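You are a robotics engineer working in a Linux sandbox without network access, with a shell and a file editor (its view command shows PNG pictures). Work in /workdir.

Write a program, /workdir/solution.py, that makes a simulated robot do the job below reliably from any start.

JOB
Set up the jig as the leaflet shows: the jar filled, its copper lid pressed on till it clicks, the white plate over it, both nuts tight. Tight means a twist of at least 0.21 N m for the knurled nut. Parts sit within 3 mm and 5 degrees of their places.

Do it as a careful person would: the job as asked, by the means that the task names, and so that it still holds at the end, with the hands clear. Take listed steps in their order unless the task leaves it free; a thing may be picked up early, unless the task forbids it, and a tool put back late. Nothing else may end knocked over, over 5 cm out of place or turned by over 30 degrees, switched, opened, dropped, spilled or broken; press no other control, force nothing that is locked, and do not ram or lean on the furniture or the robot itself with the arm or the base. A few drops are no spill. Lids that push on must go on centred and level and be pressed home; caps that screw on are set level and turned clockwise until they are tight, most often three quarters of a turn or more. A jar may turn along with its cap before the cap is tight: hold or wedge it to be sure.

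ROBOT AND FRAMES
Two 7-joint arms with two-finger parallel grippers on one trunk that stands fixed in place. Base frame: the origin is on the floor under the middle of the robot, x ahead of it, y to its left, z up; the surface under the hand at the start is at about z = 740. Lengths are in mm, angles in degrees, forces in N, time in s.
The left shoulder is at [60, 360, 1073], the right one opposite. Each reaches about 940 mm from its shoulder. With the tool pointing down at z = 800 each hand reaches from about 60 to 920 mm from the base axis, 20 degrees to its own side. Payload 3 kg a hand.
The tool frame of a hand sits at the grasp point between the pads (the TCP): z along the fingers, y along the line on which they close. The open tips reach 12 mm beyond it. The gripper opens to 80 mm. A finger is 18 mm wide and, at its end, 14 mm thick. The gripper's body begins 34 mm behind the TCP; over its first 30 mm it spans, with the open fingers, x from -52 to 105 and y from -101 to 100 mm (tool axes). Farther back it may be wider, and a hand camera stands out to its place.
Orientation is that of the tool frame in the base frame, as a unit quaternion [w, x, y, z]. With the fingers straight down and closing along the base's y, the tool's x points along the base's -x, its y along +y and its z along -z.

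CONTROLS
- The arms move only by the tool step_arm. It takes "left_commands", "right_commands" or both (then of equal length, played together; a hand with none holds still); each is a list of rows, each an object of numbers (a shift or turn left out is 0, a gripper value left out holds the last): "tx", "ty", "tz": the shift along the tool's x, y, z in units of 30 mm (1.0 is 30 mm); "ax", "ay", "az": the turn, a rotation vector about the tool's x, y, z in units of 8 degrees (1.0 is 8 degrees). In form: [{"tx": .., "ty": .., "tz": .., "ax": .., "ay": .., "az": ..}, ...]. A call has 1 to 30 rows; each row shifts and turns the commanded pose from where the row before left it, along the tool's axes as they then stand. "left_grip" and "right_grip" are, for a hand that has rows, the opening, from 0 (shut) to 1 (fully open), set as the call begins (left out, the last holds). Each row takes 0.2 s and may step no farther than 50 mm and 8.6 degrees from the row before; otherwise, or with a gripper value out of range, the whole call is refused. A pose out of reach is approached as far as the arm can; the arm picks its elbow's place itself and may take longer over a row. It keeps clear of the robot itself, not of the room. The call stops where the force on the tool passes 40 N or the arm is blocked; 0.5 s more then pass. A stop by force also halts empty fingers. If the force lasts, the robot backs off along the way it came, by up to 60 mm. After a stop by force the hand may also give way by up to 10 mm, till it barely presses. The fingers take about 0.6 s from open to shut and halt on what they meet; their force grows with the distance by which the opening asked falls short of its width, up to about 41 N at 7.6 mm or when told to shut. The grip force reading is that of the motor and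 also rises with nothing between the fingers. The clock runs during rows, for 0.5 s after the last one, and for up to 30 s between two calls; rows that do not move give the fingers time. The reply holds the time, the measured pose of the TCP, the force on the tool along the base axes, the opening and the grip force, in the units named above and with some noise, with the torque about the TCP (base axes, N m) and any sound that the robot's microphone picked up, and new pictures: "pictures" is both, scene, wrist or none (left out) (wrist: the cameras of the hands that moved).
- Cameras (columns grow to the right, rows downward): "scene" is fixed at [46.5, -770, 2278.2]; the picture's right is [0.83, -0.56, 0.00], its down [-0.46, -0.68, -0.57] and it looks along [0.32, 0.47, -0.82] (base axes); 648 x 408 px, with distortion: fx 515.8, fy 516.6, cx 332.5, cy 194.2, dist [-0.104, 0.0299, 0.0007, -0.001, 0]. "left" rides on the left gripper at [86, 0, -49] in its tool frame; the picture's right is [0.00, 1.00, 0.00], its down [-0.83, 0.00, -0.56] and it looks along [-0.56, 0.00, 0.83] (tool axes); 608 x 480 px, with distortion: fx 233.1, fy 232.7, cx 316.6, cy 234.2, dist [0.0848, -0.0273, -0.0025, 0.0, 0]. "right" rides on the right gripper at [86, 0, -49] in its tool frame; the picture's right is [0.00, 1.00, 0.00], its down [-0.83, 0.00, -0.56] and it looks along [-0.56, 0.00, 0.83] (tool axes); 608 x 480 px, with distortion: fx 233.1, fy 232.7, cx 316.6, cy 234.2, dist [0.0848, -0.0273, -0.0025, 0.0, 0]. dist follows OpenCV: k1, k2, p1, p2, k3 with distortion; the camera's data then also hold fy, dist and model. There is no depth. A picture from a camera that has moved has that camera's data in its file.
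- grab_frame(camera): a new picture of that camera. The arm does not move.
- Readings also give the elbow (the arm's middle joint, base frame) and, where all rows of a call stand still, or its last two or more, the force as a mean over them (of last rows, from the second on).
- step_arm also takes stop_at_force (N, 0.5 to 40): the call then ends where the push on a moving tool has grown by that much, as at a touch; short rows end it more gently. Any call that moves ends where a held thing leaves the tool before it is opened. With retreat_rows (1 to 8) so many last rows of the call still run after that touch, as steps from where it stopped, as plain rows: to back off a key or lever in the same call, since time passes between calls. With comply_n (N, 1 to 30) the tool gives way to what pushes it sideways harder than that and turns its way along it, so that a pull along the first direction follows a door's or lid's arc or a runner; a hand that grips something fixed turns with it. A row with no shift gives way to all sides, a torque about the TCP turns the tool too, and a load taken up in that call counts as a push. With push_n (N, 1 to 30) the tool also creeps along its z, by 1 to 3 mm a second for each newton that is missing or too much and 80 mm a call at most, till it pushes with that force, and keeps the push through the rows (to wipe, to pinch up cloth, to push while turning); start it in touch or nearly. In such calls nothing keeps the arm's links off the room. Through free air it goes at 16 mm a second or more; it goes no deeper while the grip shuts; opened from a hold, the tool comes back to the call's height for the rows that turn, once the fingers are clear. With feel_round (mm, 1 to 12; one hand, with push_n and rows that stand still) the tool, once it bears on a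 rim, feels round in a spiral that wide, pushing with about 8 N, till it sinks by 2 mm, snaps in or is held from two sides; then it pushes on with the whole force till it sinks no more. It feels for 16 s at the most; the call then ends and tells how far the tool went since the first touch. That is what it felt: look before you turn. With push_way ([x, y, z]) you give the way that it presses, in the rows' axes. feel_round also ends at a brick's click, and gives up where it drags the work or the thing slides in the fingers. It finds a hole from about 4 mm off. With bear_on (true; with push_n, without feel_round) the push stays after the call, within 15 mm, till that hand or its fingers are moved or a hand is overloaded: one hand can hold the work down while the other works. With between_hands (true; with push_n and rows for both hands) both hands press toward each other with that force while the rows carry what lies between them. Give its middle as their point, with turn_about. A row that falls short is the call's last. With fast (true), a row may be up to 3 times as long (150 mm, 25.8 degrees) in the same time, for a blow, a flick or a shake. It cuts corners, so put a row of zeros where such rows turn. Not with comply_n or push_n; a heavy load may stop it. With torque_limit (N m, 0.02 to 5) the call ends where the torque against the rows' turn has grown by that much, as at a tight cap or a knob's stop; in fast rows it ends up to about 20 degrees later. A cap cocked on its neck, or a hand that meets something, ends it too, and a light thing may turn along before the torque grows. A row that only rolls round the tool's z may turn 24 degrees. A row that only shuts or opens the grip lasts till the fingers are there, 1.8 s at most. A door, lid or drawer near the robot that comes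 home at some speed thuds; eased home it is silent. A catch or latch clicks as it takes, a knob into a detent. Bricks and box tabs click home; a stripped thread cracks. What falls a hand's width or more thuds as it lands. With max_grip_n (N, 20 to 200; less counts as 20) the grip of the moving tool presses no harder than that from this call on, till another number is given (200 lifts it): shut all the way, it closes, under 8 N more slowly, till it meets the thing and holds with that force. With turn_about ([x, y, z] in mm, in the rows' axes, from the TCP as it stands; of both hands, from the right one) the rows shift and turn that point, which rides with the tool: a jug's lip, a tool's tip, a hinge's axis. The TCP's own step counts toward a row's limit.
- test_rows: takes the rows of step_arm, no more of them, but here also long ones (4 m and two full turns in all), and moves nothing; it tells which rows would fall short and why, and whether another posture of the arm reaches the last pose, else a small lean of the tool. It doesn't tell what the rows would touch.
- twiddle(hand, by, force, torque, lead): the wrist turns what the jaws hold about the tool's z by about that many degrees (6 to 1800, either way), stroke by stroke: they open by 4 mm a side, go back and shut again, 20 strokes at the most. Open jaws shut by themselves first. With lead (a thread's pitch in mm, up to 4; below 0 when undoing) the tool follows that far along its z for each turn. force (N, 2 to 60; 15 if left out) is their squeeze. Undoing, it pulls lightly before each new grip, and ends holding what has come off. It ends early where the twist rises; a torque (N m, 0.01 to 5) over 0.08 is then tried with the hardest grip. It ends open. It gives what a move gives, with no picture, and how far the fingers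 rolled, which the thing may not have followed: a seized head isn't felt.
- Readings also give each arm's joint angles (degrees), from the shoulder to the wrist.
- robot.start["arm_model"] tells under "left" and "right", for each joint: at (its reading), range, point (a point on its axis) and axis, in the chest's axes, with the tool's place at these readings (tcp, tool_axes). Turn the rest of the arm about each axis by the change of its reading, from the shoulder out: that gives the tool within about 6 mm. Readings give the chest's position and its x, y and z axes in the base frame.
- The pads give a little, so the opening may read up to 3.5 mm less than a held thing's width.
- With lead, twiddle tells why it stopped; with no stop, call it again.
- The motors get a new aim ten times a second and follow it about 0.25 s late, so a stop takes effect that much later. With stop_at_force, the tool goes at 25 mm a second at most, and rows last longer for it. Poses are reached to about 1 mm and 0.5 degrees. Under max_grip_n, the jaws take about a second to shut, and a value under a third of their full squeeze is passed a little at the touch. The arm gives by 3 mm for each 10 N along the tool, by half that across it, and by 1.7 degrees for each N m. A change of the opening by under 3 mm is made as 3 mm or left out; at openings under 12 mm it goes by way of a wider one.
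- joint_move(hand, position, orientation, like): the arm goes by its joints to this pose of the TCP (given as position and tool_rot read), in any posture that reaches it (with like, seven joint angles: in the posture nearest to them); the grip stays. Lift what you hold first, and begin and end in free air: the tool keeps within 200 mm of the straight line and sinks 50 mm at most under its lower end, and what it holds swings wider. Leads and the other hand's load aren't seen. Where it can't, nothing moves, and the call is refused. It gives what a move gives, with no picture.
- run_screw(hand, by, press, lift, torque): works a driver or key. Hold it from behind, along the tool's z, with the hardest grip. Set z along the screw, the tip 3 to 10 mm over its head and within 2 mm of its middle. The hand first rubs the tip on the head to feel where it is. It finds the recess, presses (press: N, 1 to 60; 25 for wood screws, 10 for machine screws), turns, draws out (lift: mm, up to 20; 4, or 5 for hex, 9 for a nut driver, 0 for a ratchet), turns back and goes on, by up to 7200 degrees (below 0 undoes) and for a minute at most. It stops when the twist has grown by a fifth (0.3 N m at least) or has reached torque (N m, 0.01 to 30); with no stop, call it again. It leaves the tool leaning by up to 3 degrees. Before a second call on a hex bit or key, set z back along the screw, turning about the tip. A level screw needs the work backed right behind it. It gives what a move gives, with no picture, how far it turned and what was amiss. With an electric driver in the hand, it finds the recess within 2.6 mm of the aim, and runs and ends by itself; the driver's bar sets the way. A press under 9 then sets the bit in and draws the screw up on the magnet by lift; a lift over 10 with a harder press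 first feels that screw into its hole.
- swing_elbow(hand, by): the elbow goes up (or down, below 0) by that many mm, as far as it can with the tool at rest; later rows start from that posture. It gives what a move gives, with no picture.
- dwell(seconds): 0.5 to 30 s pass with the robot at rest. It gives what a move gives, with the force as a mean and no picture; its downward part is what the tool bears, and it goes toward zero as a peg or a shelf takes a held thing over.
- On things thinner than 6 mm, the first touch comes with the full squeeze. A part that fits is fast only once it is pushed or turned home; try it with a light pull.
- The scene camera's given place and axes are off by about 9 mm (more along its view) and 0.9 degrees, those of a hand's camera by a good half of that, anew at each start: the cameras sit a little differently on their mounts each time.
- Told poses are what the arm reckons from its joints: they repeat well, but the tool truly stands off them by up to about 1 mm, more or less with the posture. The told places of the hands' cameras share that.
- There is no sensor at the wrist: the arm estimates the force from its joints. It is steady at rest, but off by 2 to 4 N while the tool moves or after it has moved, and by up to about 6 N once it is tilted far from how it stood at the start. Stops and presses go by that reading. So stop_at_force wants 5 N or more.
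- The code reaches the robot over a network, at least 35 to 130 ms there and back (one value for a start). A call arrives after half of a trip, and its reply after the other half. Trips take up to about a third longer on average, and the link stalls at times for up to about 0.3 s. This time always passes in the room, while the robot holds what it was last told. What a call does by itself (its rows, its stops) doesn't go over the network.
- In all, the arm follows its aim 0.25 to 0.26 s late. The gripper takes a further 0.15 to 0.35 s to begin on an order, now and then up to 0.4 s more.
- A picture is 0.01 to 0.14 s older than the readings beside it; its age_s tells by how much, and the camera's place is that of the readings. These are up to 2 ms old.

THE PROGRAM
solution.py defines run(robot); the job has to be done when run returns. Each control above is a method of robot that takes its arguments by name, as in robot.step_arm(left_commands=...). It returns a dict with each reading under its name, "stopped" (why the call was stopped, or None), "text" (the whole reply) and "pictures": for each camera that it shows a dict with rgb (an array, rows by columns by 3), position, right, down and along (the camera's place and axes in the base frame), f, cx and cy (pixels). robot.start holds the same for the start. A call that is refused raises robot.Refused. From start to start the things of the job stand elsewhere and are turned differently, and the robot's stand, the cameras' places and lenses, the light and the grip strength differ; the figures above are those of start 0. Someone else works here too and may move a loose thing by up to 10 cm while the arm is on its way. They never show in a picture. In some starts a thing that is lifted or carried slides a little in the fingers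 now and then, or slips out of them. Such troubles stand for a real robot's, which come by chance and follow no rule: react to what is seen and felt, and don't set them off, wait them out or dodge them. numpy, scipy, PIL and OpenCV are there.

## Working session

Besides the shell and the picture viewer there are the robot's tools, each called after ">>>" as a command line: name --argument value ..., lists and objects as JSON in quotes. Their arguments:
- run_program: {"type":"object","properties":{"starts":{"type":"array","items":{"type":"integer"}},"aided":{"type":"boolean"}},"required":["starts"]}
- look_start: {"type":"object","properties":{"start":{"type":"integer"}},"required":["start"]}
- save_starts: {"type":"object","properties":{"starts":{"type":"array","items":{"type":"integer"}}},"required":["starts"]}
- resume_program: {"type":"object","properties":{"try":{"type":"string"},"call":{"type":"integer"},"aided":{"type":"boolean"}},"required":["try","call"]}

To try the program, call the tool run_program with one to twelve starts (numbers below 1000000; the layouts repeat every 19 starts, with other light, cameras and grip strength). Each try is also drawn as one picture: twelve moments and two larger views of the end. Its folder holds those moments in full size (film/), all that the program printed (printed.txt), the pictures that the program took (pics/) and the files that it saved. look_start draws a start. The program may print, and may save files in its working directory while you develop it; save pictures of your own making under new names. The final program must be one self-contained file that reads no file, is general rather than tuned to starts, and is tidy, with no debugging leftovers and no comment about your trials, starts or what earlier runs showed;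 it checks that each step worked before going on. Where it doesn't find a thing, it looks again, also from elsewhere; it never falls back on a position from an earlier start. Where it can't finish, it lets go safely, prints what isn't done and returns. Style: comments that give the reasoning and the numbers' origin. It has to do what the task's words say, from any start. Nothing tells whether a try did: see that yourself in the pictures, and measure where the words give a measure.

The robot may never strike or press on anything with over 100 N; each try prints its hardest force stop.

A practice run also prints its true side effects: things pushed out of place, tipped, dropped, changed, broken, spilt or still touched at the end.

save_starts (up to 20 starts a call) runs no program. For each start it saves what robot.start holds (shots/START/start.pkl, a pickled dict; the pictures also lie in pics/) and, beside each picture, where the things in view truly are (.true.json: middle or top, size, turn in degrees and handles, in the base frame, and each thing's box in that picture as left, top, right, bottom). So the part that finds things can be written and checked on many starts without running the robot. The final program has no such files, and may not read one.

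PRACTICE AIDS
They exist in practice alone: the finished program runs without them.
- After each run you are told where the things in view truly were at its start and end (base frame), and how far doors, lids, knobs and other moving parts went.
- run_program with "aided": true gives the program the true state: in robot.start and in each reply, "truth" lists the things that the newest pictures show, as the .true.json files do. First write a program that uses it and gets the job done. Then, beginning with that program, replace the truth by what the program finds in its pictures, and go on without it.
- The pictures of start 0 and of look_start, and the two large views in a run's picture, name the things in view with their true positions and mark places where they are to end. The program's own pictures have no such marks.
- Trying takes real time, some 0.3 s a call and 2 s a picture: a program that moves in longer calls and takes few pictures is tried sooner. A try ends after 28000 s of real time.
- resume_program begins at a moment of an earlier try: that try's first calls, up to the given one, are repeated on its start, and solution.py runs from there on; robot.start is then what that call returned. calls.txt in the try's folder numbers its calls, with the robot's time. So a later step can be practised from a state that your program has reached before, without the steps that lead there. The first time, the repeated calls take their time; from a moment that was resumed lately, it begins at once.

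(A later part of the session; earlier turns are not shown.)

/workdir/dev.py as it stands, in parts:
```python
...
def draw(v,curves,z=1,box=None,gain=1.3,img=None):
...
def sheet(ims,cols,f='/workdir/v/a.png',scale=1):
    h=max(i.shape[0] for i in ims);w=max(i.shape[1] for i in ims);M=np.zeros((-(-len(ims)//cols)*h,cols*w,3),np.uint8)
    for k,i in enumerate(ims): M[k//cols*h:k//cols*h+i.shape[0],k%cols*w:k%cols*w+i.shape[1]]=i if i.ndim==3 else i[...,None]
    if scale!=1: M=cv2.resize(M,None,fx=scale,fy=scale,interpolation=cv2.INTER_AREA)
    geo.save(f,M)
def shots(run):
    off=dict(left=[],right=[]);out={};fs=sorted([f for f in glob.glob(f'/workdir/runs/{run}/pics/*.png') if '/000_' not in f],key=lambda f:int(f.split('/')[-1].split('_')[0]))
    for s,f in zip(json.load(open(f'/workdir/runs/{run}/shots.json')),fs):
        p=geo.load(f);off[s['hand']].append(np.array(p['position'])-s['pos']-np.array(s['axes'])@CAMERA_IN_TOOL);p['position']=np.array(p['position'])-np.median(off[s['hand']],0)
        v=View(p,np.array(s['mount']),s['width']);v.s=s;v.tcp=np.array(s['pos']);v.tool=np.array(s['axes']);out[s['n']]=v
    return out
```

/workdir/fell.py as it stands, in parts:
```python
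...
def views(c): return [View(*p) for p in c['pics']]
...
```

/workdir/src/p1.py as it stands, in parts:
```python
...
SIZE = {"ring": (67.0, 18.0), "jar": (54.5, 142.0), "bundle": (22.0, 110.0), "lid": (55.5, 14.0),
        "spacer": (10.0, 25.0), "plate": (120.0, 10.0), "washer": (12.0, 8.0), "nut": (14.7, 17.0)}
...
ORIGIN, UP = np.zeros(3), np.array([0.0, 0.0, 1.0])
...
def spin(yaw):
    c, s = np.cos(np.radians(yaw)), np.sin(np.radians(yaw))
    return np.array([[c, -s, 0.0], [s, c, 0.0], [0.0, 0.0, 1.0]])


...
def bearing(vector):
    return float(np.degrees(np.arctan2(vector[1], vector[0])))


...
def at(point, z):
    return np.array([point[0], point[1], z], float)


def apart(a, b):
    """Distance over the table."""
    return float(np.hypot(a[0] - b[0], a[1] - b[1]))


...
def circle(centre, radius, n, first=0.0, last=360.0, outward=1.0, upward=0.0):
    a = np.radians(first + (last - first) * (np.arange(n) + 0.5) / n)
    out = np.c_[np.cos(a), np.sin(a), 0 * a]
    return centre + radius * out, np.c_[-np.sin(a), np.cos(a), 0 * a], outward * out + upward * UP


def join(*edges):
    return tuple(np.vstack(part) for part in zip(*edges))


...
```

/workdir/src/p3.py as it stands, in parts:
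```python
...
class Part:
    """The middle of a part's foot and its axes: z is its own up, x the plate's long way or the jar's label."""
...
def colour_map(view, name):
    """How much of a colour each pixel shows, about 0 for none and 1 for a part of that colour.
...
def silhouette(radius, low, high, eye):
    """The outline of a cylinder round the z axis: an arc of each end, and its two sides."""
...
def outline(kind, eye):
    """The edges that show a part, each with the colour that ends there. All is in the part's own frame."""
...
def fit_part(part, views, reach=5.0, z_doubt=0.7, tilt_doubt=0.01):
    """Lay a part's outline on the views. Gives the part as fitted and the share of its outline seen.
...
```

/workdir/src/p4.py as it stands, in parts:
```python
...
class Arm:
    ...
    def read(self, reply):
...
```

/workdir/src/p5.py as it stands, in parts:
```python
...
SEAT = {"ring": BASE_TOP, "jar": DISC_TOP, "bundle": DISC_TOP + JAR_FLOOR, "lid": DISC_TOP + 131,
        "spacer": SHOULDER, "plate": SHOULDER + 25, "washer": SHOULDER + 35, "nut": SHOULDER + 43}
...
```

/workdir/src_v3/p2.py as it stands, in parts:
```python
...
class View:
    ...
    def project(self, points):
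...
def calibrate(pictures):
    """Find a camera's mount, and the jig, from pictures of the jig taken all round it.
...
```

```bash
cd /workdir; sed -n '/== the jar/,$p' runs/023_start4/log.txt | grep -v "look \|way " | head -42 | cut -c1-230; echo; sed -n '/== bundle 1/,$p' runs/023_start2/log.txt | grep -v "look \|way " | head -34 | cut -c1-230
```

```text
64 == the jar
64 plan jar at (814, 287) tilt 0 cost 0.7 left yaw -52 lean 0 [  0.  -53.5 134. ] [740.4  50.8 755.5] -64 [0. 0. 1.]
81 grip 2.0 [771.6 254.3 874.9] [-0.4 -0.4  1. ]
82 GRIPPED jar [814.2 286.8 812. ] 0  true off [-0.2 -0.1 -1. ] tilt 0
84 INHAND jar [741.5  50.4 853. ] 0  true off [ 0.1 -0.6 -2. ] tilt 1
85 in hand [ 1.6 -0.9 -0.4] 0.18958969432273004 0.51
88 touch [693.3  26.8 890.7] 1.9 [-1.  -0.6  1. ]
93 confirm jar [0.4 0.5 0.3] 0.9 0.54 2
      TRUE [(742, 50, 827, 0, -91.0)]
93 == bundle 1
93 plan bundle at (816, 430) tilt 0 cost 25.4 left yaw -120 lean -18 [  6.2   0.  111. ] [762.   69.8 767.5] -133 [0. 0. 1.]
106 grip 42.9 [814.1 423.6 850.8] [-1.  -0.3  0.5]
107 GRIPPED bundle [817.  428.9 795.3] 0  true off [-0.9 -0.5 -0.3] tilt 0
109 INHAND bundle [764.   69.4 959.9] 0  true off [-0.5 -0.4  0.1] tilt 0
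114 touch -2.7
118 confirm bundle 
      TRUE [(631, 460, 795, 0), (708, 466, 795, 0), (761, 71, 815, 0)]
118 == bundle 2
118 plan bundle at (708, 467) tilt 0 cost 29.4 left yaw -38 lean -10 [  5.2   0.  111. ] [718.2  69.8 773.5] -41 [0. 0. 1.]
129 grip 42.1 [711.9 462.7 851.5] [-0.9  0.5 -0.3]
130 GRIPPED bundle [707.5 465.8 795.2] 0  true off [ 0.3  0.5 -0.2] tilt 0
133 INHAND bundle [718.8  70.3 962.5] 0  true off [ 0.3 -0.1 -0.5] tilt 1
      139 ['stopped in row 5 (left hand): the force on the tool passed its limit at 56 N (the readings are from after the stop)']
139 touch 86.7
139 PRINT bundle 2: the bundle did not go in; looking again
143 INHAND bundle [781.3 566.4 805.6] 0  true off [-0.9  3.6  8.4] tilt 5
172 stray bundle at (630, 460) z790.3 t175 spot 0.38 colour 0.62 share 0.36 | 0:0.74 89:0.44 175:0.86
      TRUE [(631, 460, 795, 0), (790, 572, 795, 0), (763, 71, 815, 0)]
172 survey [786.2 561.5 871.3] ['bundle at (631, 460) z795 t0', 'bundle at (630, 460) z797 t175'] {}
      TRUE [(631, 460, 795, 0), (790, 572, 795, 0), (763, 71, 815, 0)]
172 plan bundle at (631, 460) tilt 0 cost 29.9 left yaw -8 lean -10 [  5.2   0.  111. ] [718.2  69.8 773.5] -41 [0. 0. 1.]
183 grip 42.9 [636.1 460.  851.9] [-0.9  0.   0.5]
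184 GRIPPED bundle [631.2 460.6 795.3] 0  true off [-0.1 -0.6 -0.3] tilt 0
      185 ['stopped in row 6 (left hand): the held thing left the tool']
185 SLIP bundle 29.6 [631.6 460.7 847.4] stopped in row 6 (left hand): 
186 PRINT bundle 2: the bundle slipped from the fingers; looking again
210 stray bundle at (700, 470) z761.9 t87 spot 0.45 colour 0.70 share 0.28 | 0:0.56 87:0.98 96:0.89
      TRUE [(703, 474, 762, 90), (790, 572, 795, 0), (763, 71, 815, 0)]
226 stray bundle at (700, 474) z762.6 t90 spot 0.40 colour 0.68 share 0.53 | 0:0.58 90:1.21 89:1.14
      TRUE [(703, 474, 762, 90), (790, 572, 795, 0), (763, 71, 815, 0)]
226 survey [631.  460.8 902.4] ['lid at (648, 326) z747 t0', 'bundle at (700, 474) z763 t90'] {'bundle': 1}
      TRUE [(703, 474, 762, 90), (790, 572, 795, 0), (763, 71, 815, 0)]

91 == bundle 1
91 plan bundle at (620, 376) tilt 0 cost 25.4 left yaw -120 lean -18 [  6.2   0.  111. ] [762.8  66.5 767. ] -139 [0. 0. 1.]
102 grip 43.0 [617.8 371.6 850.4] [ 0.5  0.1 -1.1]
103 GRIPPED bundle [620.6 376.5 795. ] 0  true off [ 0.3  0.6 -0. ] tilt 0
      104 ['stopped in row 11 (left hand): the held thing left the tool']
104 SLIP bundle 12.2 [824.9 233.6 751.6] stopped in row 11 (left hand):
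105 PRINT bundle 1: the bundle slipped from the fingers; looking again
129 stray bundle at (825, 269) z761.8 t90 spot 0.47 colour 0.70 share 0.51 | 0:0.53 90:1.21 90:0.97
      TRUE [(827, 269, 762, 90), (641, 447, 795, 0), (718, 457, 795, 0)]
129 survey [825.1 233.4 806.6] ['lid at (607, 210) z747 t0', 'bundle at (718, 457) z795 t0', 'bundle at (825, 269) z762 t90'] {}
      TRUE [(827, 269, 762, 90), (641, 447, 795, 0), (718, 457, 795, 0)]
129 plan bundle at (718, 457) tilt 0 cost 25.5 left yaw -120 lean -18 [  6.2   0.  111. ] [762.8  66.5 767. ] -139 [0. 0. 1.]
142 grip 43.0 [714.8 451.2 850.6] [-0.1  0.1  1. ]
143 GRIPPED bundle [717.9 456.3 795.1] 0  true off [-0.6 -0.3 -0.1] tilt 0
146 INHAND bundle [764.   66.9 959.7] 0  true off [-1.5 -0.2  0.3] tilt 0
151 touch -2.8
155 confirm bundle 
      TRUE [(827, 269, 762, 90), (641, 447, 795, 0), (763, 67, 815, 0)]
155 == bundle 2
155 plan bundle at (641, 446) tilt 0 cost 28.8 left yaw -38 lean -10 [  5.2   0.  111. ] [719.   66.5 773. ] -41 [0. 0. 1.]
168 grip 42.1 [644.8 444.1 851.3] [0.5 0.2 0.3]
169 GRIPPED bundle [641.  447.1 795.1] 0  true off [ 0.1 -0.1 -0.1] tilt 0
171 INHAND bundle [720.2  66.6 961.6] 0  true off [1.  0.1 0.4] tilt 0
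176 touch -2.4
180 confirm bundle 
      TRUE [(827, 269, 762, 90), (718, 67, 815, 0), (762, 66, 815, 0)]
180 == bundle 3
180 plan bundle at (825, 269) tilt 90 cost 18.3 left yaw -28 lean 100 [ 0.  0. 98.] [757.  442.9 761.9] -150 [-0.9 -0.5  0. ]
192 grip 42.6 [862.4 248.9 762.1] [-0.4  0.3  0.5]
193 GRIPPED bundle [824.2 269.4 762. ] 93  true off [2.6 1.  0. ] tilt 90
195 INHAND bundle [709.4 415.  774.1] 90  true off [ 2.6 -0.4 -0.1] tilt 87
223 stray bundle at (707, 418) z761.5 t90 spot 0.44 colour 0.71 share 0.50 | 0:0.51 90:1.21 90:1.11
      TRUE [(705, 417, 761, 90), (718, 67, 815, 0), (762, 66, 815, 0)]
223 survey [757.  442.9 761.9] ['bundle at (707, 418) z762 t90'] {}
```

```bash
cd /workdir; for s in 0 11; do sed -n '/== the lid/,$p' runs/023_start$s/log.txt | grep -v "look \|way \|plan \|GRIPPED\|grip \|twiddle" | cut -c1-150 | tr '\n' ';' | sed 's/  */ /g'; echo; echo; done
```

```text
157 == the lid;165 confirm jar [ 1.5 -1.7 0.6] 0.3 0.61 4; TRUE [(598, 219, 747, 0)];180 INHAND lid [741.4 47.9 915.3] 0 true off [-0.8 0.9 -0.3] tilt 0;181 touch [742.2 47.2 903.3] 1.6 [-3. -0.5 1. ]; 182 ['heard: snap'];182 push [742.8 47. 901.7] -0.0 [-9. 3.5 21.8];183 ease [742.4 47.2 901.9] [-3.8 0. 2.2];188 confirm lid [1.4 0.8 0. ] 1.0 0.73 2; TRUE [(742, 51, 894, 0)];188 == truing up the jar;196 confirm lid [ 0.7 0.2 -0.2] 1.0 0.51 4; TRUE [(742, 51, 827, 0, -93.0)];196 true up [-0.7 -0.2 -0. ] 48.2; TRUE [(742, 51, 827, 0, -93.0)];218 confirm lid [ 0.3 -0.5 -0.1] 0.5 0.57 4; TRUE [(741, 48, 827, 0, -49.0)];218 true up [-0.3 0.5 -0. ] -43.8; TRUE [(741, 48, 827, 0, -49.0)];241 confirm lid [ 0.2 -0.7 -0.1] 0.8 0.6 4; TRUE [(740, 48, 827, 0, -93.0)];241 true up [-0.2 0.7 -0. ] 0.2; TRUE [(740, 48, 827, 0, -93.0)];241 == the right spacer;260 INHAND spacer [740. -45.8 961.3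] 0 true off [-0.2 0. -0.3] tilt 0;261 caught [740.2 -45.6 961.7] 45.9;262 dabbed 0 [0. 0. 0.] [740. -45. 957.7];263 touch [740. -44.7 915.9] 0.1 [-2.6 0.6 -1.1];268 confirm spacer [ 0.3 0.6 -0. ] 0.1 0.75 2; TRUE [(740, -46, 890, 0), (755, -94, 752, 0)];268 == the left spacer;283 INHAND spacer [741. 145.6 960.6] 0 true off [-1.2 -0. -1.6] tilt 0;288 touch [740.9 144.7 914.4] 0.1 [-0.8 3.2 -0.4];293 confirm spacer [0.5 0.6 0. ] 0.1 0.9 2; TRUE [(740, -46, 890, 0), (740, 145, 890, 0)];293 == the plate;313 INHAND plate [739.7 49.1 951.5] 0 true off [-0.9 -0.7 -0.5] tilt 0;317 touch [739.5 48.7 915.8] 0.2 [-1.7 -0.8 1. ];322 confirm plate [-0.9 -0.1 0.2] 0.0 0.66 2; TRUE [(740, 51, 907, 0)];322 == the right washer;342 INHAND washer [739.4 -45.4 951.4] 0 true off [-0.7 -0.3 -0.4] tilt 0;344 touch [740.8 -44.9 926.7] 0.1 [-3.1 -0.2 -0.2];349 confirm washer [ 0.5 0.1 -0. ] 0.2 0.94 2; TRUE [(740, -46, 916, 0), (719, -311, 744, 0)];349 == the left washer;368 INHAND washer [737.9 144.5 953. ] 0 true off [-0.2 -0.5 -1. ] tilt 0;373 touch [740.6 145.5 928.4] 0.6 [0. 0.1 4.7];378 confirm washer [0.6 1.3 0. ] 0.2 0.95 2; TRUE [(740, -46, 916, 0), (740, 145, 916, 0)];378 == the right nut;392 INHAND nut [737.9 -45.9 955.8] 0 true off [-3.1 0.5 0.2] tilt 0;396 caught [739.8 -46. 951. ] 6.6;415 dabbed 18 [3.8 1.3 0. ] [742.3 -43.8 946.7];416 touch [742.7 -43.6 943. ] -1.4 [ 8.8 3.8 -3.3];421 confirm nut [ 1.2 1. -0.1] 0.2 0.57 2; TRUE [(771, -340, 748, 0), (740, -45, 936, 0)];421 == the left nut;433 INHAND nut [741. 143.3 957. ] 0 true off [-1. 0.3 1. ] tilt 0;438 touch [740.9 145.3 942.7] -0.7 [-3.7 -1.3 4.5];443 confirm nut [ 0.5 0.8 -0.1] 0.4 0.57 2; TRUE [(740, 145, 936, 0), (740, -45, 936, 0)];443 == running down the right nut;457 confirm nut [ 0.4 0.6 -0. ] 0.1 0.48 2; TRUE [(740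, 145, 936, 0), (740, -45, 929, 0)];457 == running down the left nut;474 confirm nut [-0.2 -0.9 0. ] 0.1 0.75 2; TRUE [(740, 145, 929, 0), (740, -45, 929, 0)];474 == tightening the right nut; 485 ['stopped in row 2 (right hand): the torque grew by the amount asked'];485 twist 28.0 -0.29 stopped in row 2 (right hand): the torque grew by the amount asked; the commanded pose is 1;487 == tightening the left nut; 496 ['stopped in row 4 (left hand): the torque grew by the amount asked'];496 twist 28.0 -0.34 stopped in row 4 (left hand): the torque grew by the amount asked; the commanded pose is n 6;

167 == the lid;175 confirm jar [ 2.4 -0.5 0.5] 0.2 0.69 4; TRUE [(652, 250, 747, 0)];192 INHAND lid [741.6 49. 914.5] 0 true off [-0.6 -0.2 -0.5] tilt 0;197 touch [741.9 48.9 902.9] 1.6 [ 0.4 -1.2 1. ]; 198 ['heard: snap'];198 push [742.3 48.8 901.4] 0.1 [-2.6 2. 22.8];199 ease [741.8 49.2 901.7] [1.2 0.7 3.2];204 confirm lid [ 0.5 -1.4 -0. ] 0.2 0.74 2; TRUE [(740, 48, 894, 0)];204 == truing up the jar;212 confirm lid [ 0.2 -0.7 -0.1] 0.5 0.62 4; TRUE [(740, 48, 827, 0, -94.0)];212 true up [-0.2 0.7 -0. ] 2.2; TRUE [(740, 48, 827, 0, -94.0)];233 confirm lid [-0.6 -0.5 -0.2] 1.4 0.67 4; TRUE [(739, 48, 827, 0, -95.0)];233 true up [ 0.6 0.5 -0. ] 4.2; TRUE [(739, 48, 827, 0, -95.0)];253 confirm lid [ 0.3 1.2 -0.2] 1.1 0.72 4; TRUE [(741, 52, 827, 0, -95.0)];253 true up [-0.3 -1.2 -0. ] 10.2; TRUE [(741, 52, 827, 0, -95.0)];273 confirm lid [ 0.3 -0.1 -0.1] 0.9 0.68 4; TRUE [(741, 48, 827, 0, -86.0)];273 true up [-0.3 0.1 -0. ] -5.8; TRUE [(741, 48, 827, 0, -86.0)];287 == the right spacer;307 INHAND spacer [739.8 -46.1 960.6] 0 true off [ 0.1 -0.1 -0.6] tilt 0;308 touch [740.2 -45.4 907.6] -0.1 [ 0.8 1.2 -0.6];313 confirm spacer [ 0.1 0.6 -0. ] 0.2 0.79 2; TRUE [(557, -39, 752, 0), (739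, -45, 890, 0)];313 == the left spacer;333 INHAND spacer [738.2 145.8 960.1] 0 true off [ 2. 0.2 -11.1] tilt 0;338 caught [739.2 144.6 964.3] 56.7;339 dabbed 0 [0. 0. 0.] [739.2 144.8 960.1];340 touch [738.4 145.5 940.8] 33.2 [-1.1 1.6 -0.7];345 confirm spacer [ 1.3 -0.6 -0. ] 0.3 0.72 2; TRUE [(740, 145, 890, 0), (739, -45, 890, 0)];345 == the plate;361 INHAND plate [740.8 49.5 949.5] 0 true off [-0.5 0.2 -5.5] tilt 0;366 touch [740.1 49.5 921.7] 6.3 [ 0.7 -1. -0.9];371 confirm plate [ 0.3 -0.4 0.2] 0.1 0.79 2; TRUE [(740, 50, 907, 0)];371 == the right washer;390 INHAND washer [738.1 -44.8 950.7] 0 true off [-0.2 -0.2 0.3] tilt 0;394 touch [739.8 -45.7 926.2] 0.8 [ 0.1 -0.3 1.1];399 confirm washer [ 0.9 0.8 -0. ] 0.1 0.94 2; TRUE [(740, -45, 916, 0), (658, -314, 744, 0)];399 == the left washer;414 INHAND washer [741.7 142.3 954.2] 0 true off [ 0.2 -0.4 -0.2] tilt 1;419 caught [740.4 143.2 951.1] 24.5;424 dabbed 4 [-0.8 1.3 0. ] [739.6 144.1 947.2];425 touch [740. 144.3 927.9] 1.3 [ 2.6 0. -0.7];430 confirm washer [ 1.4 1.1 -0. ] 0.2 0.94 2; TRUE [(740, -45, 916, 0), (740, 144, 916, 0)];430 == the right nut;442 INHAND nut [739.8 -45.5 956.1] 0 true off [-1. -0.1 0.9] tilt 0;444 touch [740.8 -44.5 942.8] 0.2 [ 0.8 -0.2 0.3];449 confirm nut [ 1.6 1.3 -0. ] 0.1 0.56 2; TRUE [(740, -45, 936, 0), (779, -362, 748, 0)];449 == the left nut;466 INHAND nut [737.2 143.6 956.3] 0 true off [ 0.9 -0.1 -0.3] tilt 0;469 touch [739.8 145.1 943.7] 0.5 [ 2.2 -1.1 -0.1];474 confirm nut [ 1.2 1.8 -0. ] 0.4 0.56 2; TRUE [(740, -45, 936, 0), (740, 145, 936, 0)];474 == running down the right nut;488 confirm nut [ 1.1 0.7 -0. ] 0.1 0.58 2; TRUE [(740, -45, 929, 0), (740, 145, 936, 0)];488 == running down the left nut;502 confirm nut [ 0.3 -0.5 -0. ] 0.0 0.75 2; TRUE [(740, -45, 929, 0), (740, 145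, 929, 0)];502 == tightening the right nut; 513 ['stopped in row 6 (right hand): the torque grew by the amount asked'];513 twist 28.1 -0.15 stopped in row 6 (right hand): the torque grew by the amount asked; the commanded pose is 15;515 == tightening the left nut; 526 ['stopped in row 3 (left hand): the torque grew by the amount asked'];526 twist 28.1 -0.19 stopped in row 3 (left hand): the torque grew by the amount asked; the commanded pose is n 2;
```

```bash
cd /workdir; sed -n '/^223 survey/,$p' runs/023_start2/log.txt | grep -v "look \|way " | head -16 | cut -c1-230; grep -h -A1 "GRIPPED nut" runs/023_start0/log.txt | head -2; grep -B5 "GRIPPED nut" runs/023_start0/log.txt | head -6 | cut -c1-150;  grep -h -A1 "confirm jar.* 2$" runs/023_start*/log.txt | grep -v "^--" | paste - -; grep -c UNWIND runs/023*/log.txt; awk '{m=0; for(i=3;i<=5;i+=2){a=$i<0?-$i:$i; if(a>L)L=a}; for(i=14;i<=16;i+=2){a=$i<0?-$i:$i; if(a>R)R=a}} END{print L,R}' runs/023_start0/joints.txt; awk 'NR%22==0' runs/023_start11/joints.txt | cut -d'|' -f2 | paste - - - 
cat > t13.py <<'E'
from dev import *
import re
ims=[]
S=shots('023_start0')
for n in sorted(S):
    if 188<n<=196: ims.append(draw(S[n],[],2,(150,60,470,400),1.1))
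for n in sorted(S):
    if 157<n<=165: ims.append(draw(S[n],[],2,(150,60,470,400),1.1))
sheet(ims,4,scale=.6)
E
python t13.py
```

```text
223 survey [757.  442.9 761.9] ['bundle at (707, 418) z762 t90'] {}
      TRUE [(705, 417, 761, 90), (718, 67, 815, 0), (762, 66, 815, 0)]
223 plan bundle at (707, 418) tilt 90 cost 10.0 left yaw -149 lean 50 [ 0.  0. 98.] [709.4 415.4 740. ] -120 [0. 0. 1.]
235 grip 42.1 [666.3 394.1 760.7] [-0.4  0.2  1.4]
236 GRIPPED bundle [703.3 415.7 762.4] 91  true off [-3.5 -0.6 -1.4] tilt 90
238 INHAND bundle [709.8 415.7 807.9] 0  true off [ 1.  -0.4 -2.9] tilt 1
251 survey [709.4 415.4 740. ] ['lid at (607, 210) z747 t0'] {'bundle': 1}
      TRUE [(708, 414, 795, 0), (718, 67, 815, 0), (762, 66, 815, 0)]
Traceback (most recent call last):
  File "solution.py", line 1828, in run
    job.run()
    ~~~~~~~^^
  File "solution.py", line 1781, in run
    self.attempt(name, kind, step, side)
    ~~~~~~~~~~~~^^^^^^^^^^^^^^^^^^^^^^^^
  File "solution.py", line 1770, in attempt
390 GRIPPED nut [ 825.7 -322.6  747.8] 0  true off [-3.1  0.2  0.2] tilt 0
390 way 21 top 0 high rows 10
378 plan nut at (823, -325) tilt 0 cost 0.7 right yaw 30 lean 0 [ 0.   0.  14.8] [739.9 -45.6 928.3] 30 [0. 0. 1.]
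380 look 0 [ 825.4 -322.8  748.5] 0.52 0.52
382 look 1 [ 825.6 -322.8  748.4] 0.47 0.43
384 look 2 [ 825.7 -322.6  747.8] 0.55 0.69
389 grip 28.4 [ 825.7 -322.6  755.4] [-0.2 -0.3 -1.3]
390 GRIPPED nut [ 825.7 -322.6  747.8] 0  true off [-3.1  0.2  0.2] tilt 0
87 confirm jar [1.1 0.4 0.2] 0.2 0.55 2	      TRUE [(740, 51, 827, 0, -92.0)]
88 confirm jar [0.6 0.4 0.1] 0.6 0.61 2	      TRUE [(739, 51, 827, 0, -90.0)]
91 confirm jar [ 1.8 -2.2  0.2] 0.4 0.65 2	      TRUE [(741, 49, 827, 0, -91.0)]
93 confirm jar [0.4 0.5 0.3] 0.9 0.54 2	      TRUE [(742, 50, 827, 0, -91.0)]
runs/023_start0/log.txt:0
runs/023_start11/log.txt:0
runs/023_start2/log.txt:0
runs/023_start4/log.txt:0
40 66
 2 51 18 85 -19 48 -41 744 -158 804	 -14 10 -2 104 0 66 -16 645 -519 1083	 -14 10 -2 104 0 66 -16 645 -519 1083
 -14 10 -2 104 0 66 -16 645 -519 1083	 -14 10 -2 104 0 66 -16 644 -519 1083	 -14 10 -2 104 0 66 -16 645 -519 1083
 -14 10 -2 104 0 66 -16 644 -519 1083	 -14 10 -2 104 0 66 -16 644 -519 1083	 -14 10 -2 104 0 66 -16 644 -519 1083
 9 46 9 100 -12 35 -20 686 -162 759	 -11 9 -5 106 1 65 -16 639 -520 1081	 -11 9 -5 106 1 65 -16 639 -520 1081
 20 43 8 71 -6 66 -2 738 -45 961	 46 58 -17 54 15 52 2 741 143 951	 9 46 -10 96 36 26 -58 778 -362 800
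 41 46 -25 70 19 69 -44 740 -46 967	 18 44 10 71 -8 66 -32 740 -45 959	 -6 9 -10 106 2 65 -17 640 -520 1080
```

View /workdir/v/a.png

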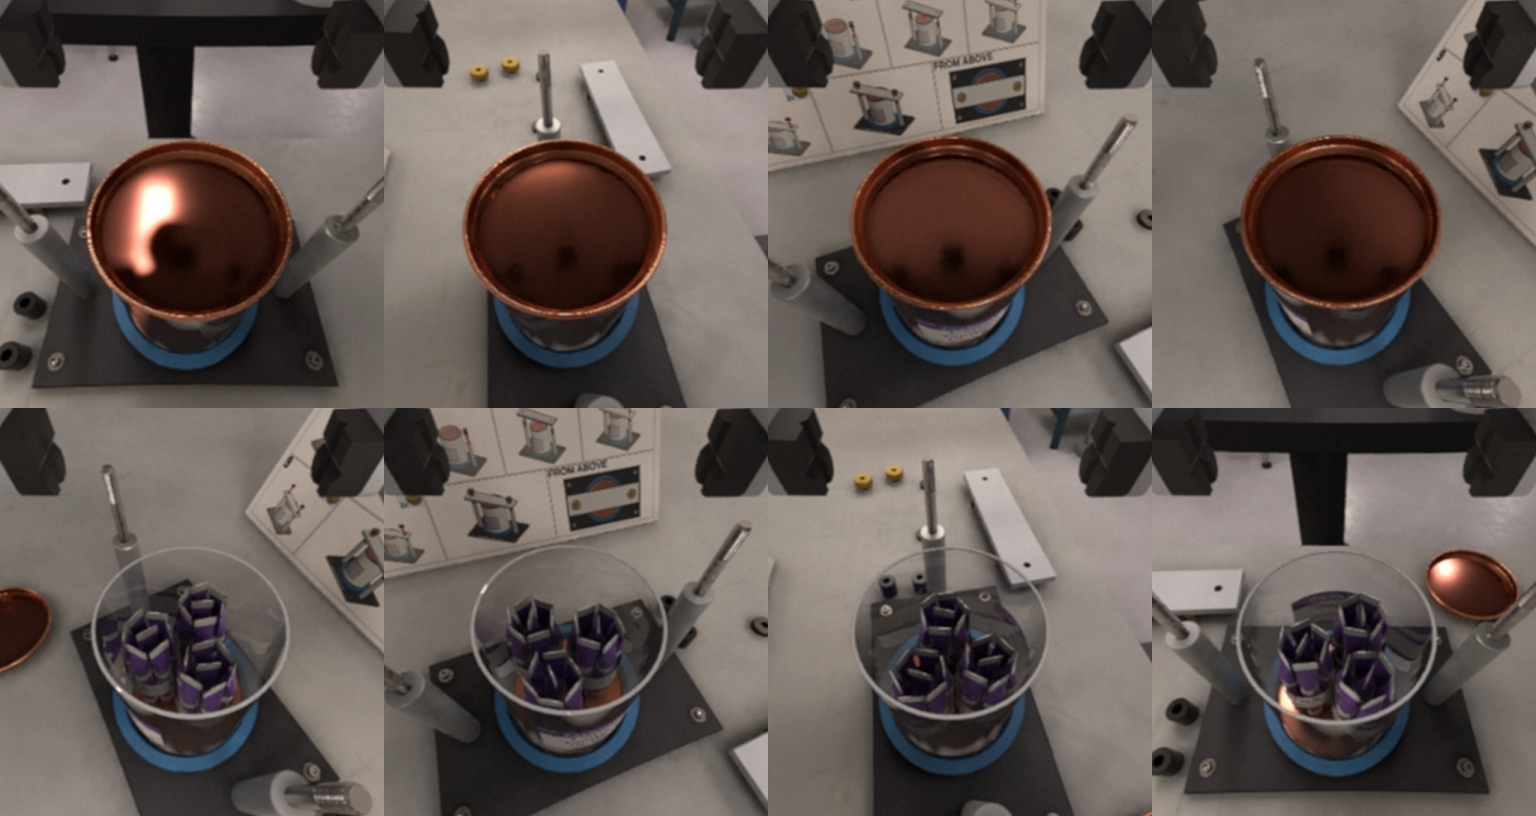

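```bash
cd /workdir; cat > t14.py <<'E'
from dev import *
def overlay(v,part,r=None,z=5,name=None):
    u=v.project(part.middle); r=r or int(1.5*np.hypot(part.radius,part.height/2)*v.focal[0]/np.linalg.norm(v.place-part.middle))
    cur=[part.foot+e[0]@part.axes.T for e,c in outline(part.kind,(v.place-part.foot)@part.axes)]
    img=None if not name else np.dstack([np.clip(colour_map(v,name),0,1.3)*180]*3)
    return cv2.resize(draw(v,cur,z,(u[0]-r,u[1]-r,u[0]+r,u[1]+r),1.1,img),(300,300),interpolation=cv2.INTER_AREA)
if __name__=='__main__':
    S=shots('023_start0'); ims=[]
    for name in (None,'brass'):
        for n in (380,382,384): ims.append(overlay(S[n],Part('nut',(823,-324,740)),name=name))
        for n in (419,421): ims.append(overlay(S[n],Part('nut',(740,-45,928)),name=name))
    sheet(ims,5)
E
python t14.py
```

```text
(no output)
```

View /workdir/v/a.png

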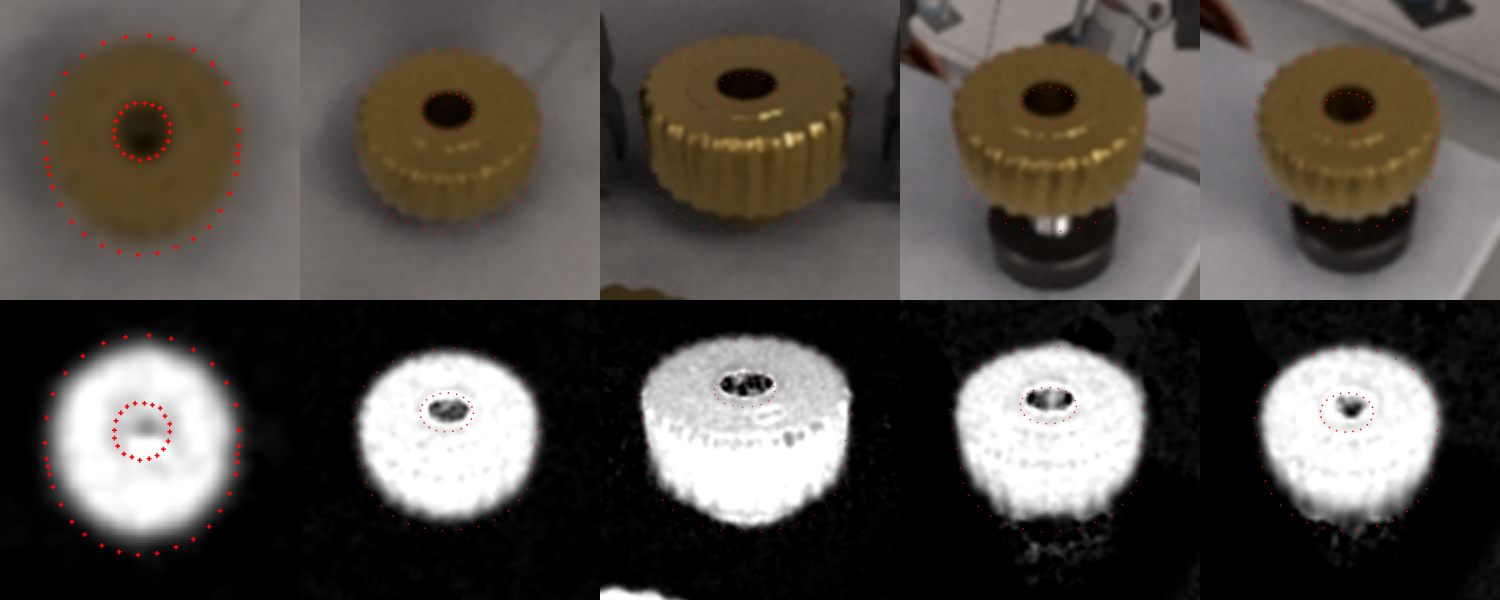

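```bash
cd /workdir; cat > t15.py <<'E'
from dev import *
import dev,re
cases=[]
for run in ('023_start0','023_start11','022_start1','022_start5','022_start10','022_start12','022_start14','022_start7'):
    S=shots(run); L=open(f'runs/{run}/log.txt').read().split('\n'); cur=None
    for l in L:
        m=re.match(r'(\d+) plan nut at \((\d+), (-?\d+)',l)
        if m: cur=[]
        elif ' plan ' in l: cur=None
        m=re.match(r'(\d+) look (\d)',l)
        if m and cur is not None:
            cur.append(S[int(m[1])])
            if m[2]=='2':
                T=min([t for t in cur[-1].s['truth'] if 'nut' in t[0]],key=lambda t:apart(t[1],cur[-1].tcp)); cases.append((cur,np.array(T[1],float)))
print(len(cases))
for col in ((8,5),(8,6.5),(8,7),(8,7.5),(8,8)):
  for R in (14.7,14.3):
    dev.NUT_COLLAR=col; SIZE['nut']=(R,17.)
    out=[]
    for V,c in cases:
        p,sh=fit_part(Part('nut',at(c,740)+(1,1,0)),V,3); h=bearing(-V[-1].tool[:,0])
        out.append([*((p.foot-at(c,740))@spin(h)),sh])
    print(col,R,np.mean(out,0),np.std(out,0))
E
python t15.py
```

```text
16
(8, 5) 14.7 [ 1.96 -0.01 -0.31  0.57] [0.83 0.45 0.19 0.04]
(8, 5) 14.3 [ 1.38 -0.05 -0.13  0.63] [0.8  0.42 0.21 0.06]
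(8, 6.5) 14.7 [ 1.57 -0.03 -0.27  0.62] [0.66 0.45 0.18 0.05]
(8, 6.5) 14.3 [ 1.05 -0.07 -0.05  0.7 ] [0.6  0.41 0.23 0.06]
(8, 7) 14.7 [ 1.37 -0.03 -0.19  0.65] [0.59 0.44 0.22 0.04]
(8, 7) 14.3 [ 0.81 -0.05  0.02  0.73] [0.57 0.41 0.27 0.04]
(8, 7.5) 14.7 [ 1.18 -0.03 -0.19  0.67] [0.59 0.43 0.2  0.03]
(8, 7.5) 14.3 [ 0.64 -0.06 -0.01  0.75] [0.59 0.41 0.23 0.04]
(8, 8) 14.7 [ 1.07 -0.03 -0.25  0.68] [0.58 0.42 0.17 0.03]
(8, 8) 14.3 [ 0.47 -0.06 -0.05  0.74] [0.57 0.42 0.22 0.05]
```

```bash
cd /workdir; cat >> t15.py <<'E'
print('----')
def mk(rt,zt,rb,zb):
    def outl(kind,eye):
        top=silhouette(rt,zb,zt,eye); bot=silhouette(rb,zb,zt,eye)
        e=[(join(top[0],bot[1],silhouette(rt,zb+1,zt,eye)[2]),'brass')]
        if abs(eye[2]-17)>0.3*np.linalg.norm(eye): e.append((circle(17*UP,4.2,20,outward=-1),'bright'))
        return e
    return outl
for P in [(14.4,16.5,13.5,7),(14.4,16.5,13,7),(14.4,16.5,12.5,6),(14.4,16.5,12,5),(14.4,16.5,13,6),(14.4,16.5,13.5,8),(14.2,16.5,13,7),(14.6,16,13,7),(14.2,17,13,7)]:
    dev.outline=mk(*P); out=[]
    for V,c in cases:
        p,sh=fit_part(Part('nut',at(c,740)+(1,1,0)),V,3); h=bearing(-V[-1].tool[:,0])
        out.append([*((p.foot-at(c,740))@spin(h)),sh])
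    print(P,np.mean(out,0),np.std(out,0))
E
sed -i 's/^for col in .*/for col in ():/' t15.py; python t15.py
cat > t16.py <<'E'
from fell import *
from t14 import overlay
C=cases(); ims=[]
for c in [c for c in C if c['kind']=='nut' and c['tilt']>0][:5]:
    for v in views(c)[:4]:
        u=v.project(c['c']); ims.append(cv2.resize(draw(v,[],6,(u[0]-20,u[1]-20,u[0]+20,u[1]+20),1.3),(180,180)))
sheet(ims,8)
E
python t16.py
```

```text
16
----
(14.4, 16.5, 13.5, 7) [ 0.28 -0.07  0.24  0.8 ] [0.56 0.41 0.32 0.05]
(14.4, 16.5, 13, 7) [ 0.08 -0.08  0.27  0.76] [0.52 0.41 0.32 0.05]
(14.4, 16.5, 12.5, 6) [-0.02 -0.08  0.33  0.75] [0.54 0.41 0.31 0.07]
(14.4, 16.5, 12, 5) [-0.06 -0.07  0.33  0.75] [0.54 0.4  0.3  0.08]
(14.4, 16.5, 13, 6) [ 0.29 -0.07  0.27  0.78] [0.49 0.41 0.31 0.07]
(14.4, 16.5, 13.5, 8) [ 0.14 -0.08  0.16  0.75] [0.55 0.4  0.35 0.07]
(14.2, 16.5, 13, 7) [ 0.   -0.07  0.37  0.8 ] [0.53 0.4  0.36 0.06]
(14.6, 16, 13, 7) [ 0.12 -0.11  0.38  0.75] [0.51 0.42 0.39 0.05]
(14.2, 17, 13, 7) [-0.04 -0.08  0.13  0.74] [0.51 0.4  0.25 0.05]
```

View /workdir/v/a.png

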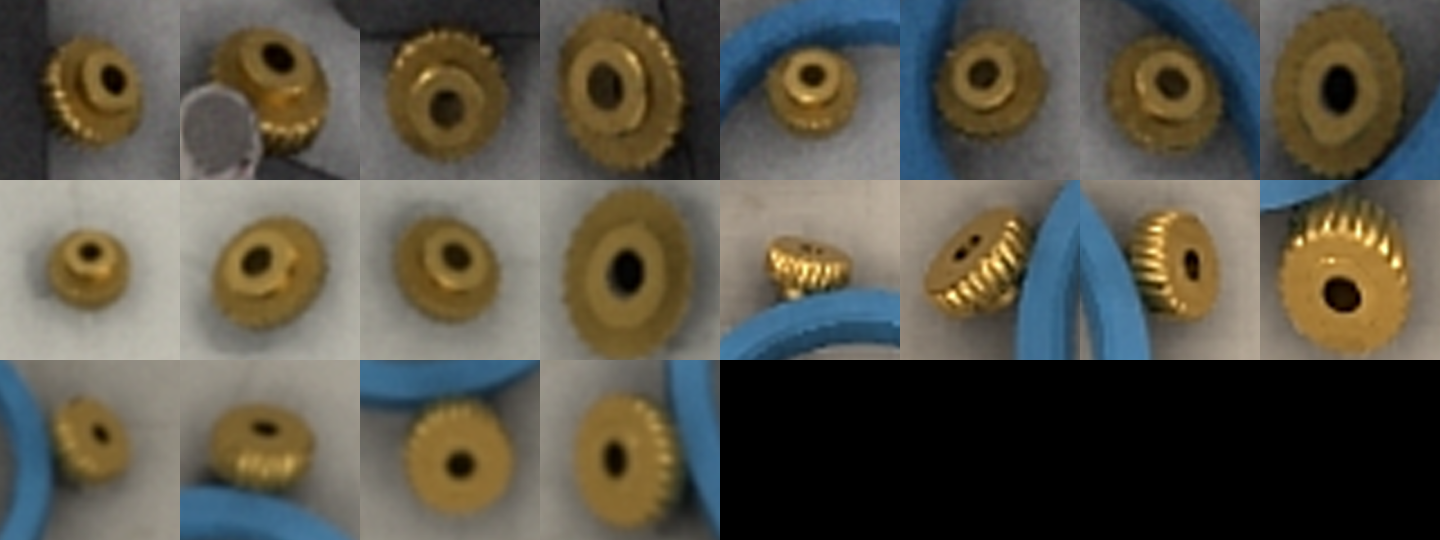

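```bash
cd /workdir; cat > t16.py <<'E'
from dev import *
ims=[]
for run,lo,hi,c in (('023_start2',114,129,(827,269,762)),('023_start2',208,223,(705,417,762)),('023_start4',211,226,(703,474,762))):
    S=shots(run)
    for n in [n for n in sorted(S) if lo<n<=hi][-4:]:
        v=S[n];u=v.project(np.array(c,float)); ims.append(draw(v,[],2,(u[0]-90,u[1]-75,u[0]+90,u[1]+75),1.3))
    print([t for t in v.s['truth'] if 'bundle' in t[0] and t[3]>50])
sheet(ims,4)
E
python t16.py
```

```text
[['sample bundle', [827.0, 269.0, 762.0], -118.0, 90]]
[['sample bundle', [705.0, 417.0, 761.0], 121.0, 90]]
[['sample bundle', [703.0, 474.0, 762.0], -79.0, 90]]
```

View /workdir/v/a.png

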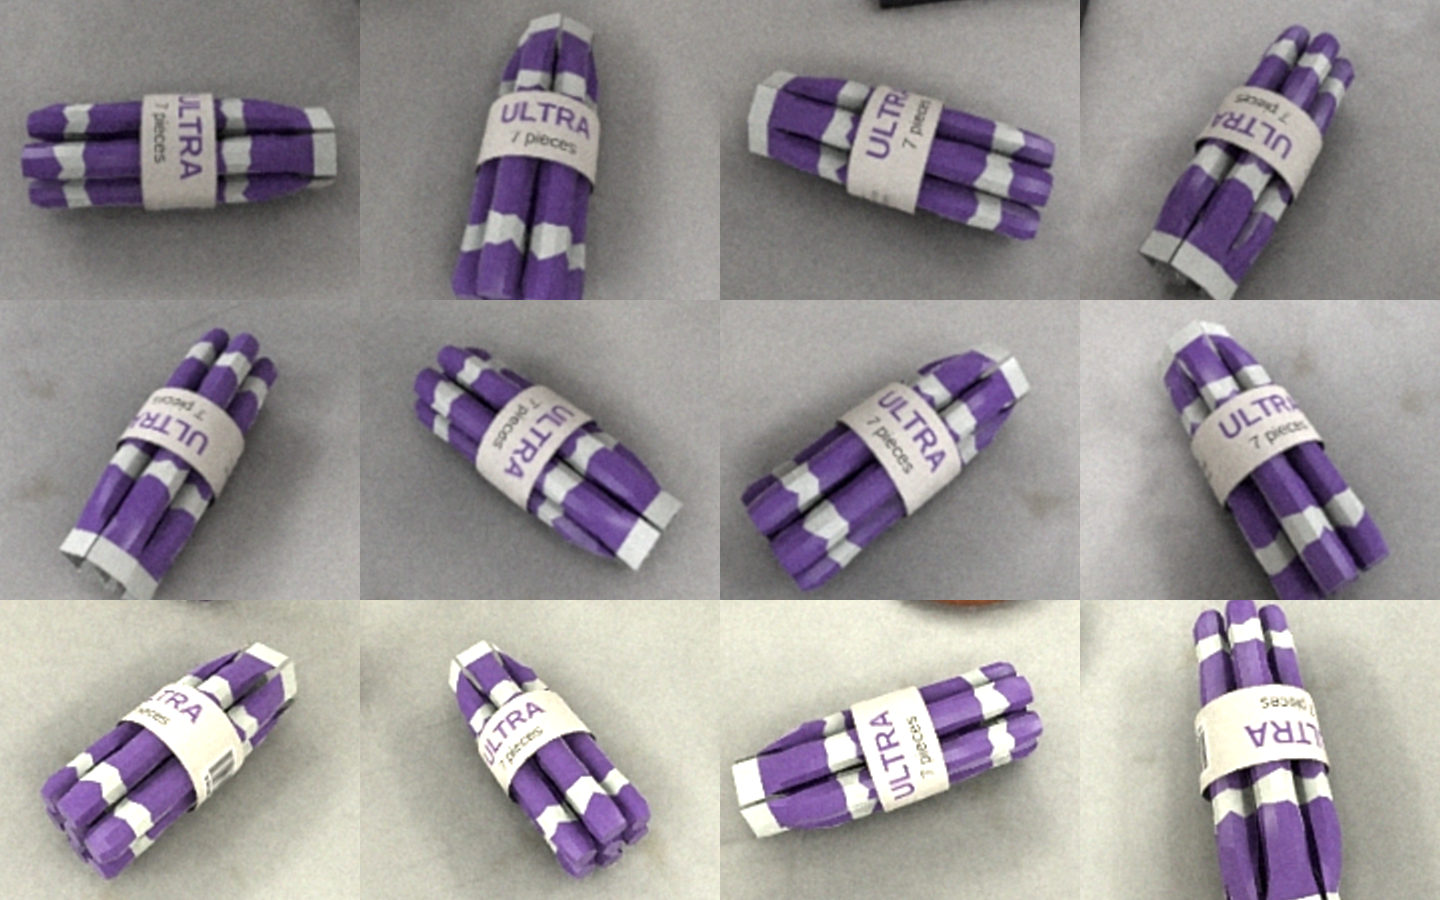

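```bash
cd /workdir; cat > t17.py <<'E'
from dev import *
from t14 import overlay
import re
for run in ('023_start0','023_start11'):
    S=shots(run); V=[S[n] for n in sorted(S)[:5]]
    m,jig,sh=calibrate([v.picture for v in V]); print(run,jig.centre,jig.yaw,jig.rise)
    for l in open(f'runs/{run}/log.txt'):
        m=re.match(r'(\d+) confirm (lid|jar) .* (\d)$',l)
        if m:
            V=[S[n] for n in sorted(S) if n<=int(m[1])][-int(m[3]):]; k=m[2]
            T=[t for t in V[-1].s['truth'] if t[0].endswith(k)][0]
            out=[]
            for zd,td in ((.3,1),(.05,.01),(3,.01)):
                p,sh=fit_part(Part(k,at(jig.centre,SEAT[k]+jig.rise)),V,4,zd,td); out.append(f"{p.middle} {sh:.2f}")
            p,sh=fit_part(Part(k,at(T[1],SEAT[k]+jig.rise)),V,2,.05,.01)
            print(m[1],k,len(V),V[0].s['hand'],T[1],*out,'from truth',p.middle,round(sh,2))
sheet([overlay(v,Part('lid',at(T[1],887)),name=nm,z=3) for nm in (None,'copper') for v in [S[n] for n in sorted(S) if n<=273][-4:]],4,scale=1.25)
E
python t17.py
```

```text
023_start0 [739.93  49.89   0.  ] 0.15886229179989553 -0.09270224615886945
87 jar 2 left [740.0, 51.0, 827.0] [739.45  51.69 827.17] 0.57 [740.81  50.3  826.92] 0.49 [739.59  50.97 828.8 ] 0.62 from truth [740.32  50.79 826.91] 0.47
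165 jar 4 left [742.0, 49.0, 827.0] [741.63  48.52 827.49] 0.62 [741.95  48.82 826.93] 0.54 [741.73  48.71 828.27] 0.67 from truth [741.95  48.83 826.93] 0.54
188 lid 2 left [742.0, 51.0, 894.0] [741.56  50.89 893.94] 0.72 [741.32  50.99 893.91] 0.58 [741.39  50.62 893.2 ] 0.60 from truth [741.99  51.02 893.91] 0.56
196 lid 4 left [742.0, 51.0, 894.0] [740.42  50.03 893.79] 0.46 [741.16  49.26 893.91] 0.50 [741.9   50.74 891.56] 0.65 from truth [741.78  52.18 893.9 ] 0.57
218 lid 4 left [741.0, 48.0, 894.0] [740.03  49.36 893.81] 0.54 [740.1   49.45 893.91] 0.55 [740.64  48.24 891.54] 0.64 from truth [741.67  46.91 893.9 ] 0.39
241 lid 4 left [740.0, 48.0, 894.0] [740.14  49.19 893.83] 0.63 [739.94  48.97 893.91] 0.62 [740.23  47.95 891.87] 0.64 from truth [739.83  48.87 893.91] 0.62
023_start11 [739.84  49.5    0.  ] 0.1587456690858763 -0.4659356368640284
88 jar 2 left [739.0, 51.0, 827.0] [739.89  50.28 826.72] 0.60 [739.36  50.67 826.54] 0.53 [738.48  51.07 828.04] 0.60 from truth [739.37  50.68 826.54] 0.53
175 jar 4 left [742.0, 50.0, 827.0] [742.13  49.22 827.03] 0.70 [742.13  49.4  826.55] 0.66 [742.05  49.38 827.55] 0.70 from truth [742.13  49.4  826.55] 0.66
204 lid 2 left [740.0, 48.0, 894.0] [740.26  47.97 893.53] 0.76 [740.27  48.02 893.53] 0.76 [740.61  48.11 893.19] 0.76 from truth [740.02  47.84 893.53] 0.73
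212 lid 4 left [740.0, 48.0, 894.0] [740.2   48.91 893.44] 0.65 [740.11  48.89 893.53] 0.62 [740.15  47.66 891.42] 0.65 from truth [740.16  48.93 893.53] 0.62
233 lid 4 left [739.0, 48.0, 894.0] [738.98  49.15 893.34] 0.70 [738.73  49.08 893.53] 0.63 [738.97  47.76 891.09] 0.71 from truth [738.36  48.94 893.53] 0.65
253 lid 4 left [741.0, 52.0, 894.0] [740.13  50.56 893.39] 0.72 [740.04  50.65 893.53] 0.63 [740.89  51.33 891.69] 0.68 from truth [741.41  53.39 893.53] 0.55
273 lid 4 left [741.0, 48.0, 894.0] [740.25  49.54 893.41] 0.64 [740.06  49.45 893.53] 0.60 [740.59  48.1  891.06] 0.71 from truth [741.86  47.8  893.53] 0.46
```

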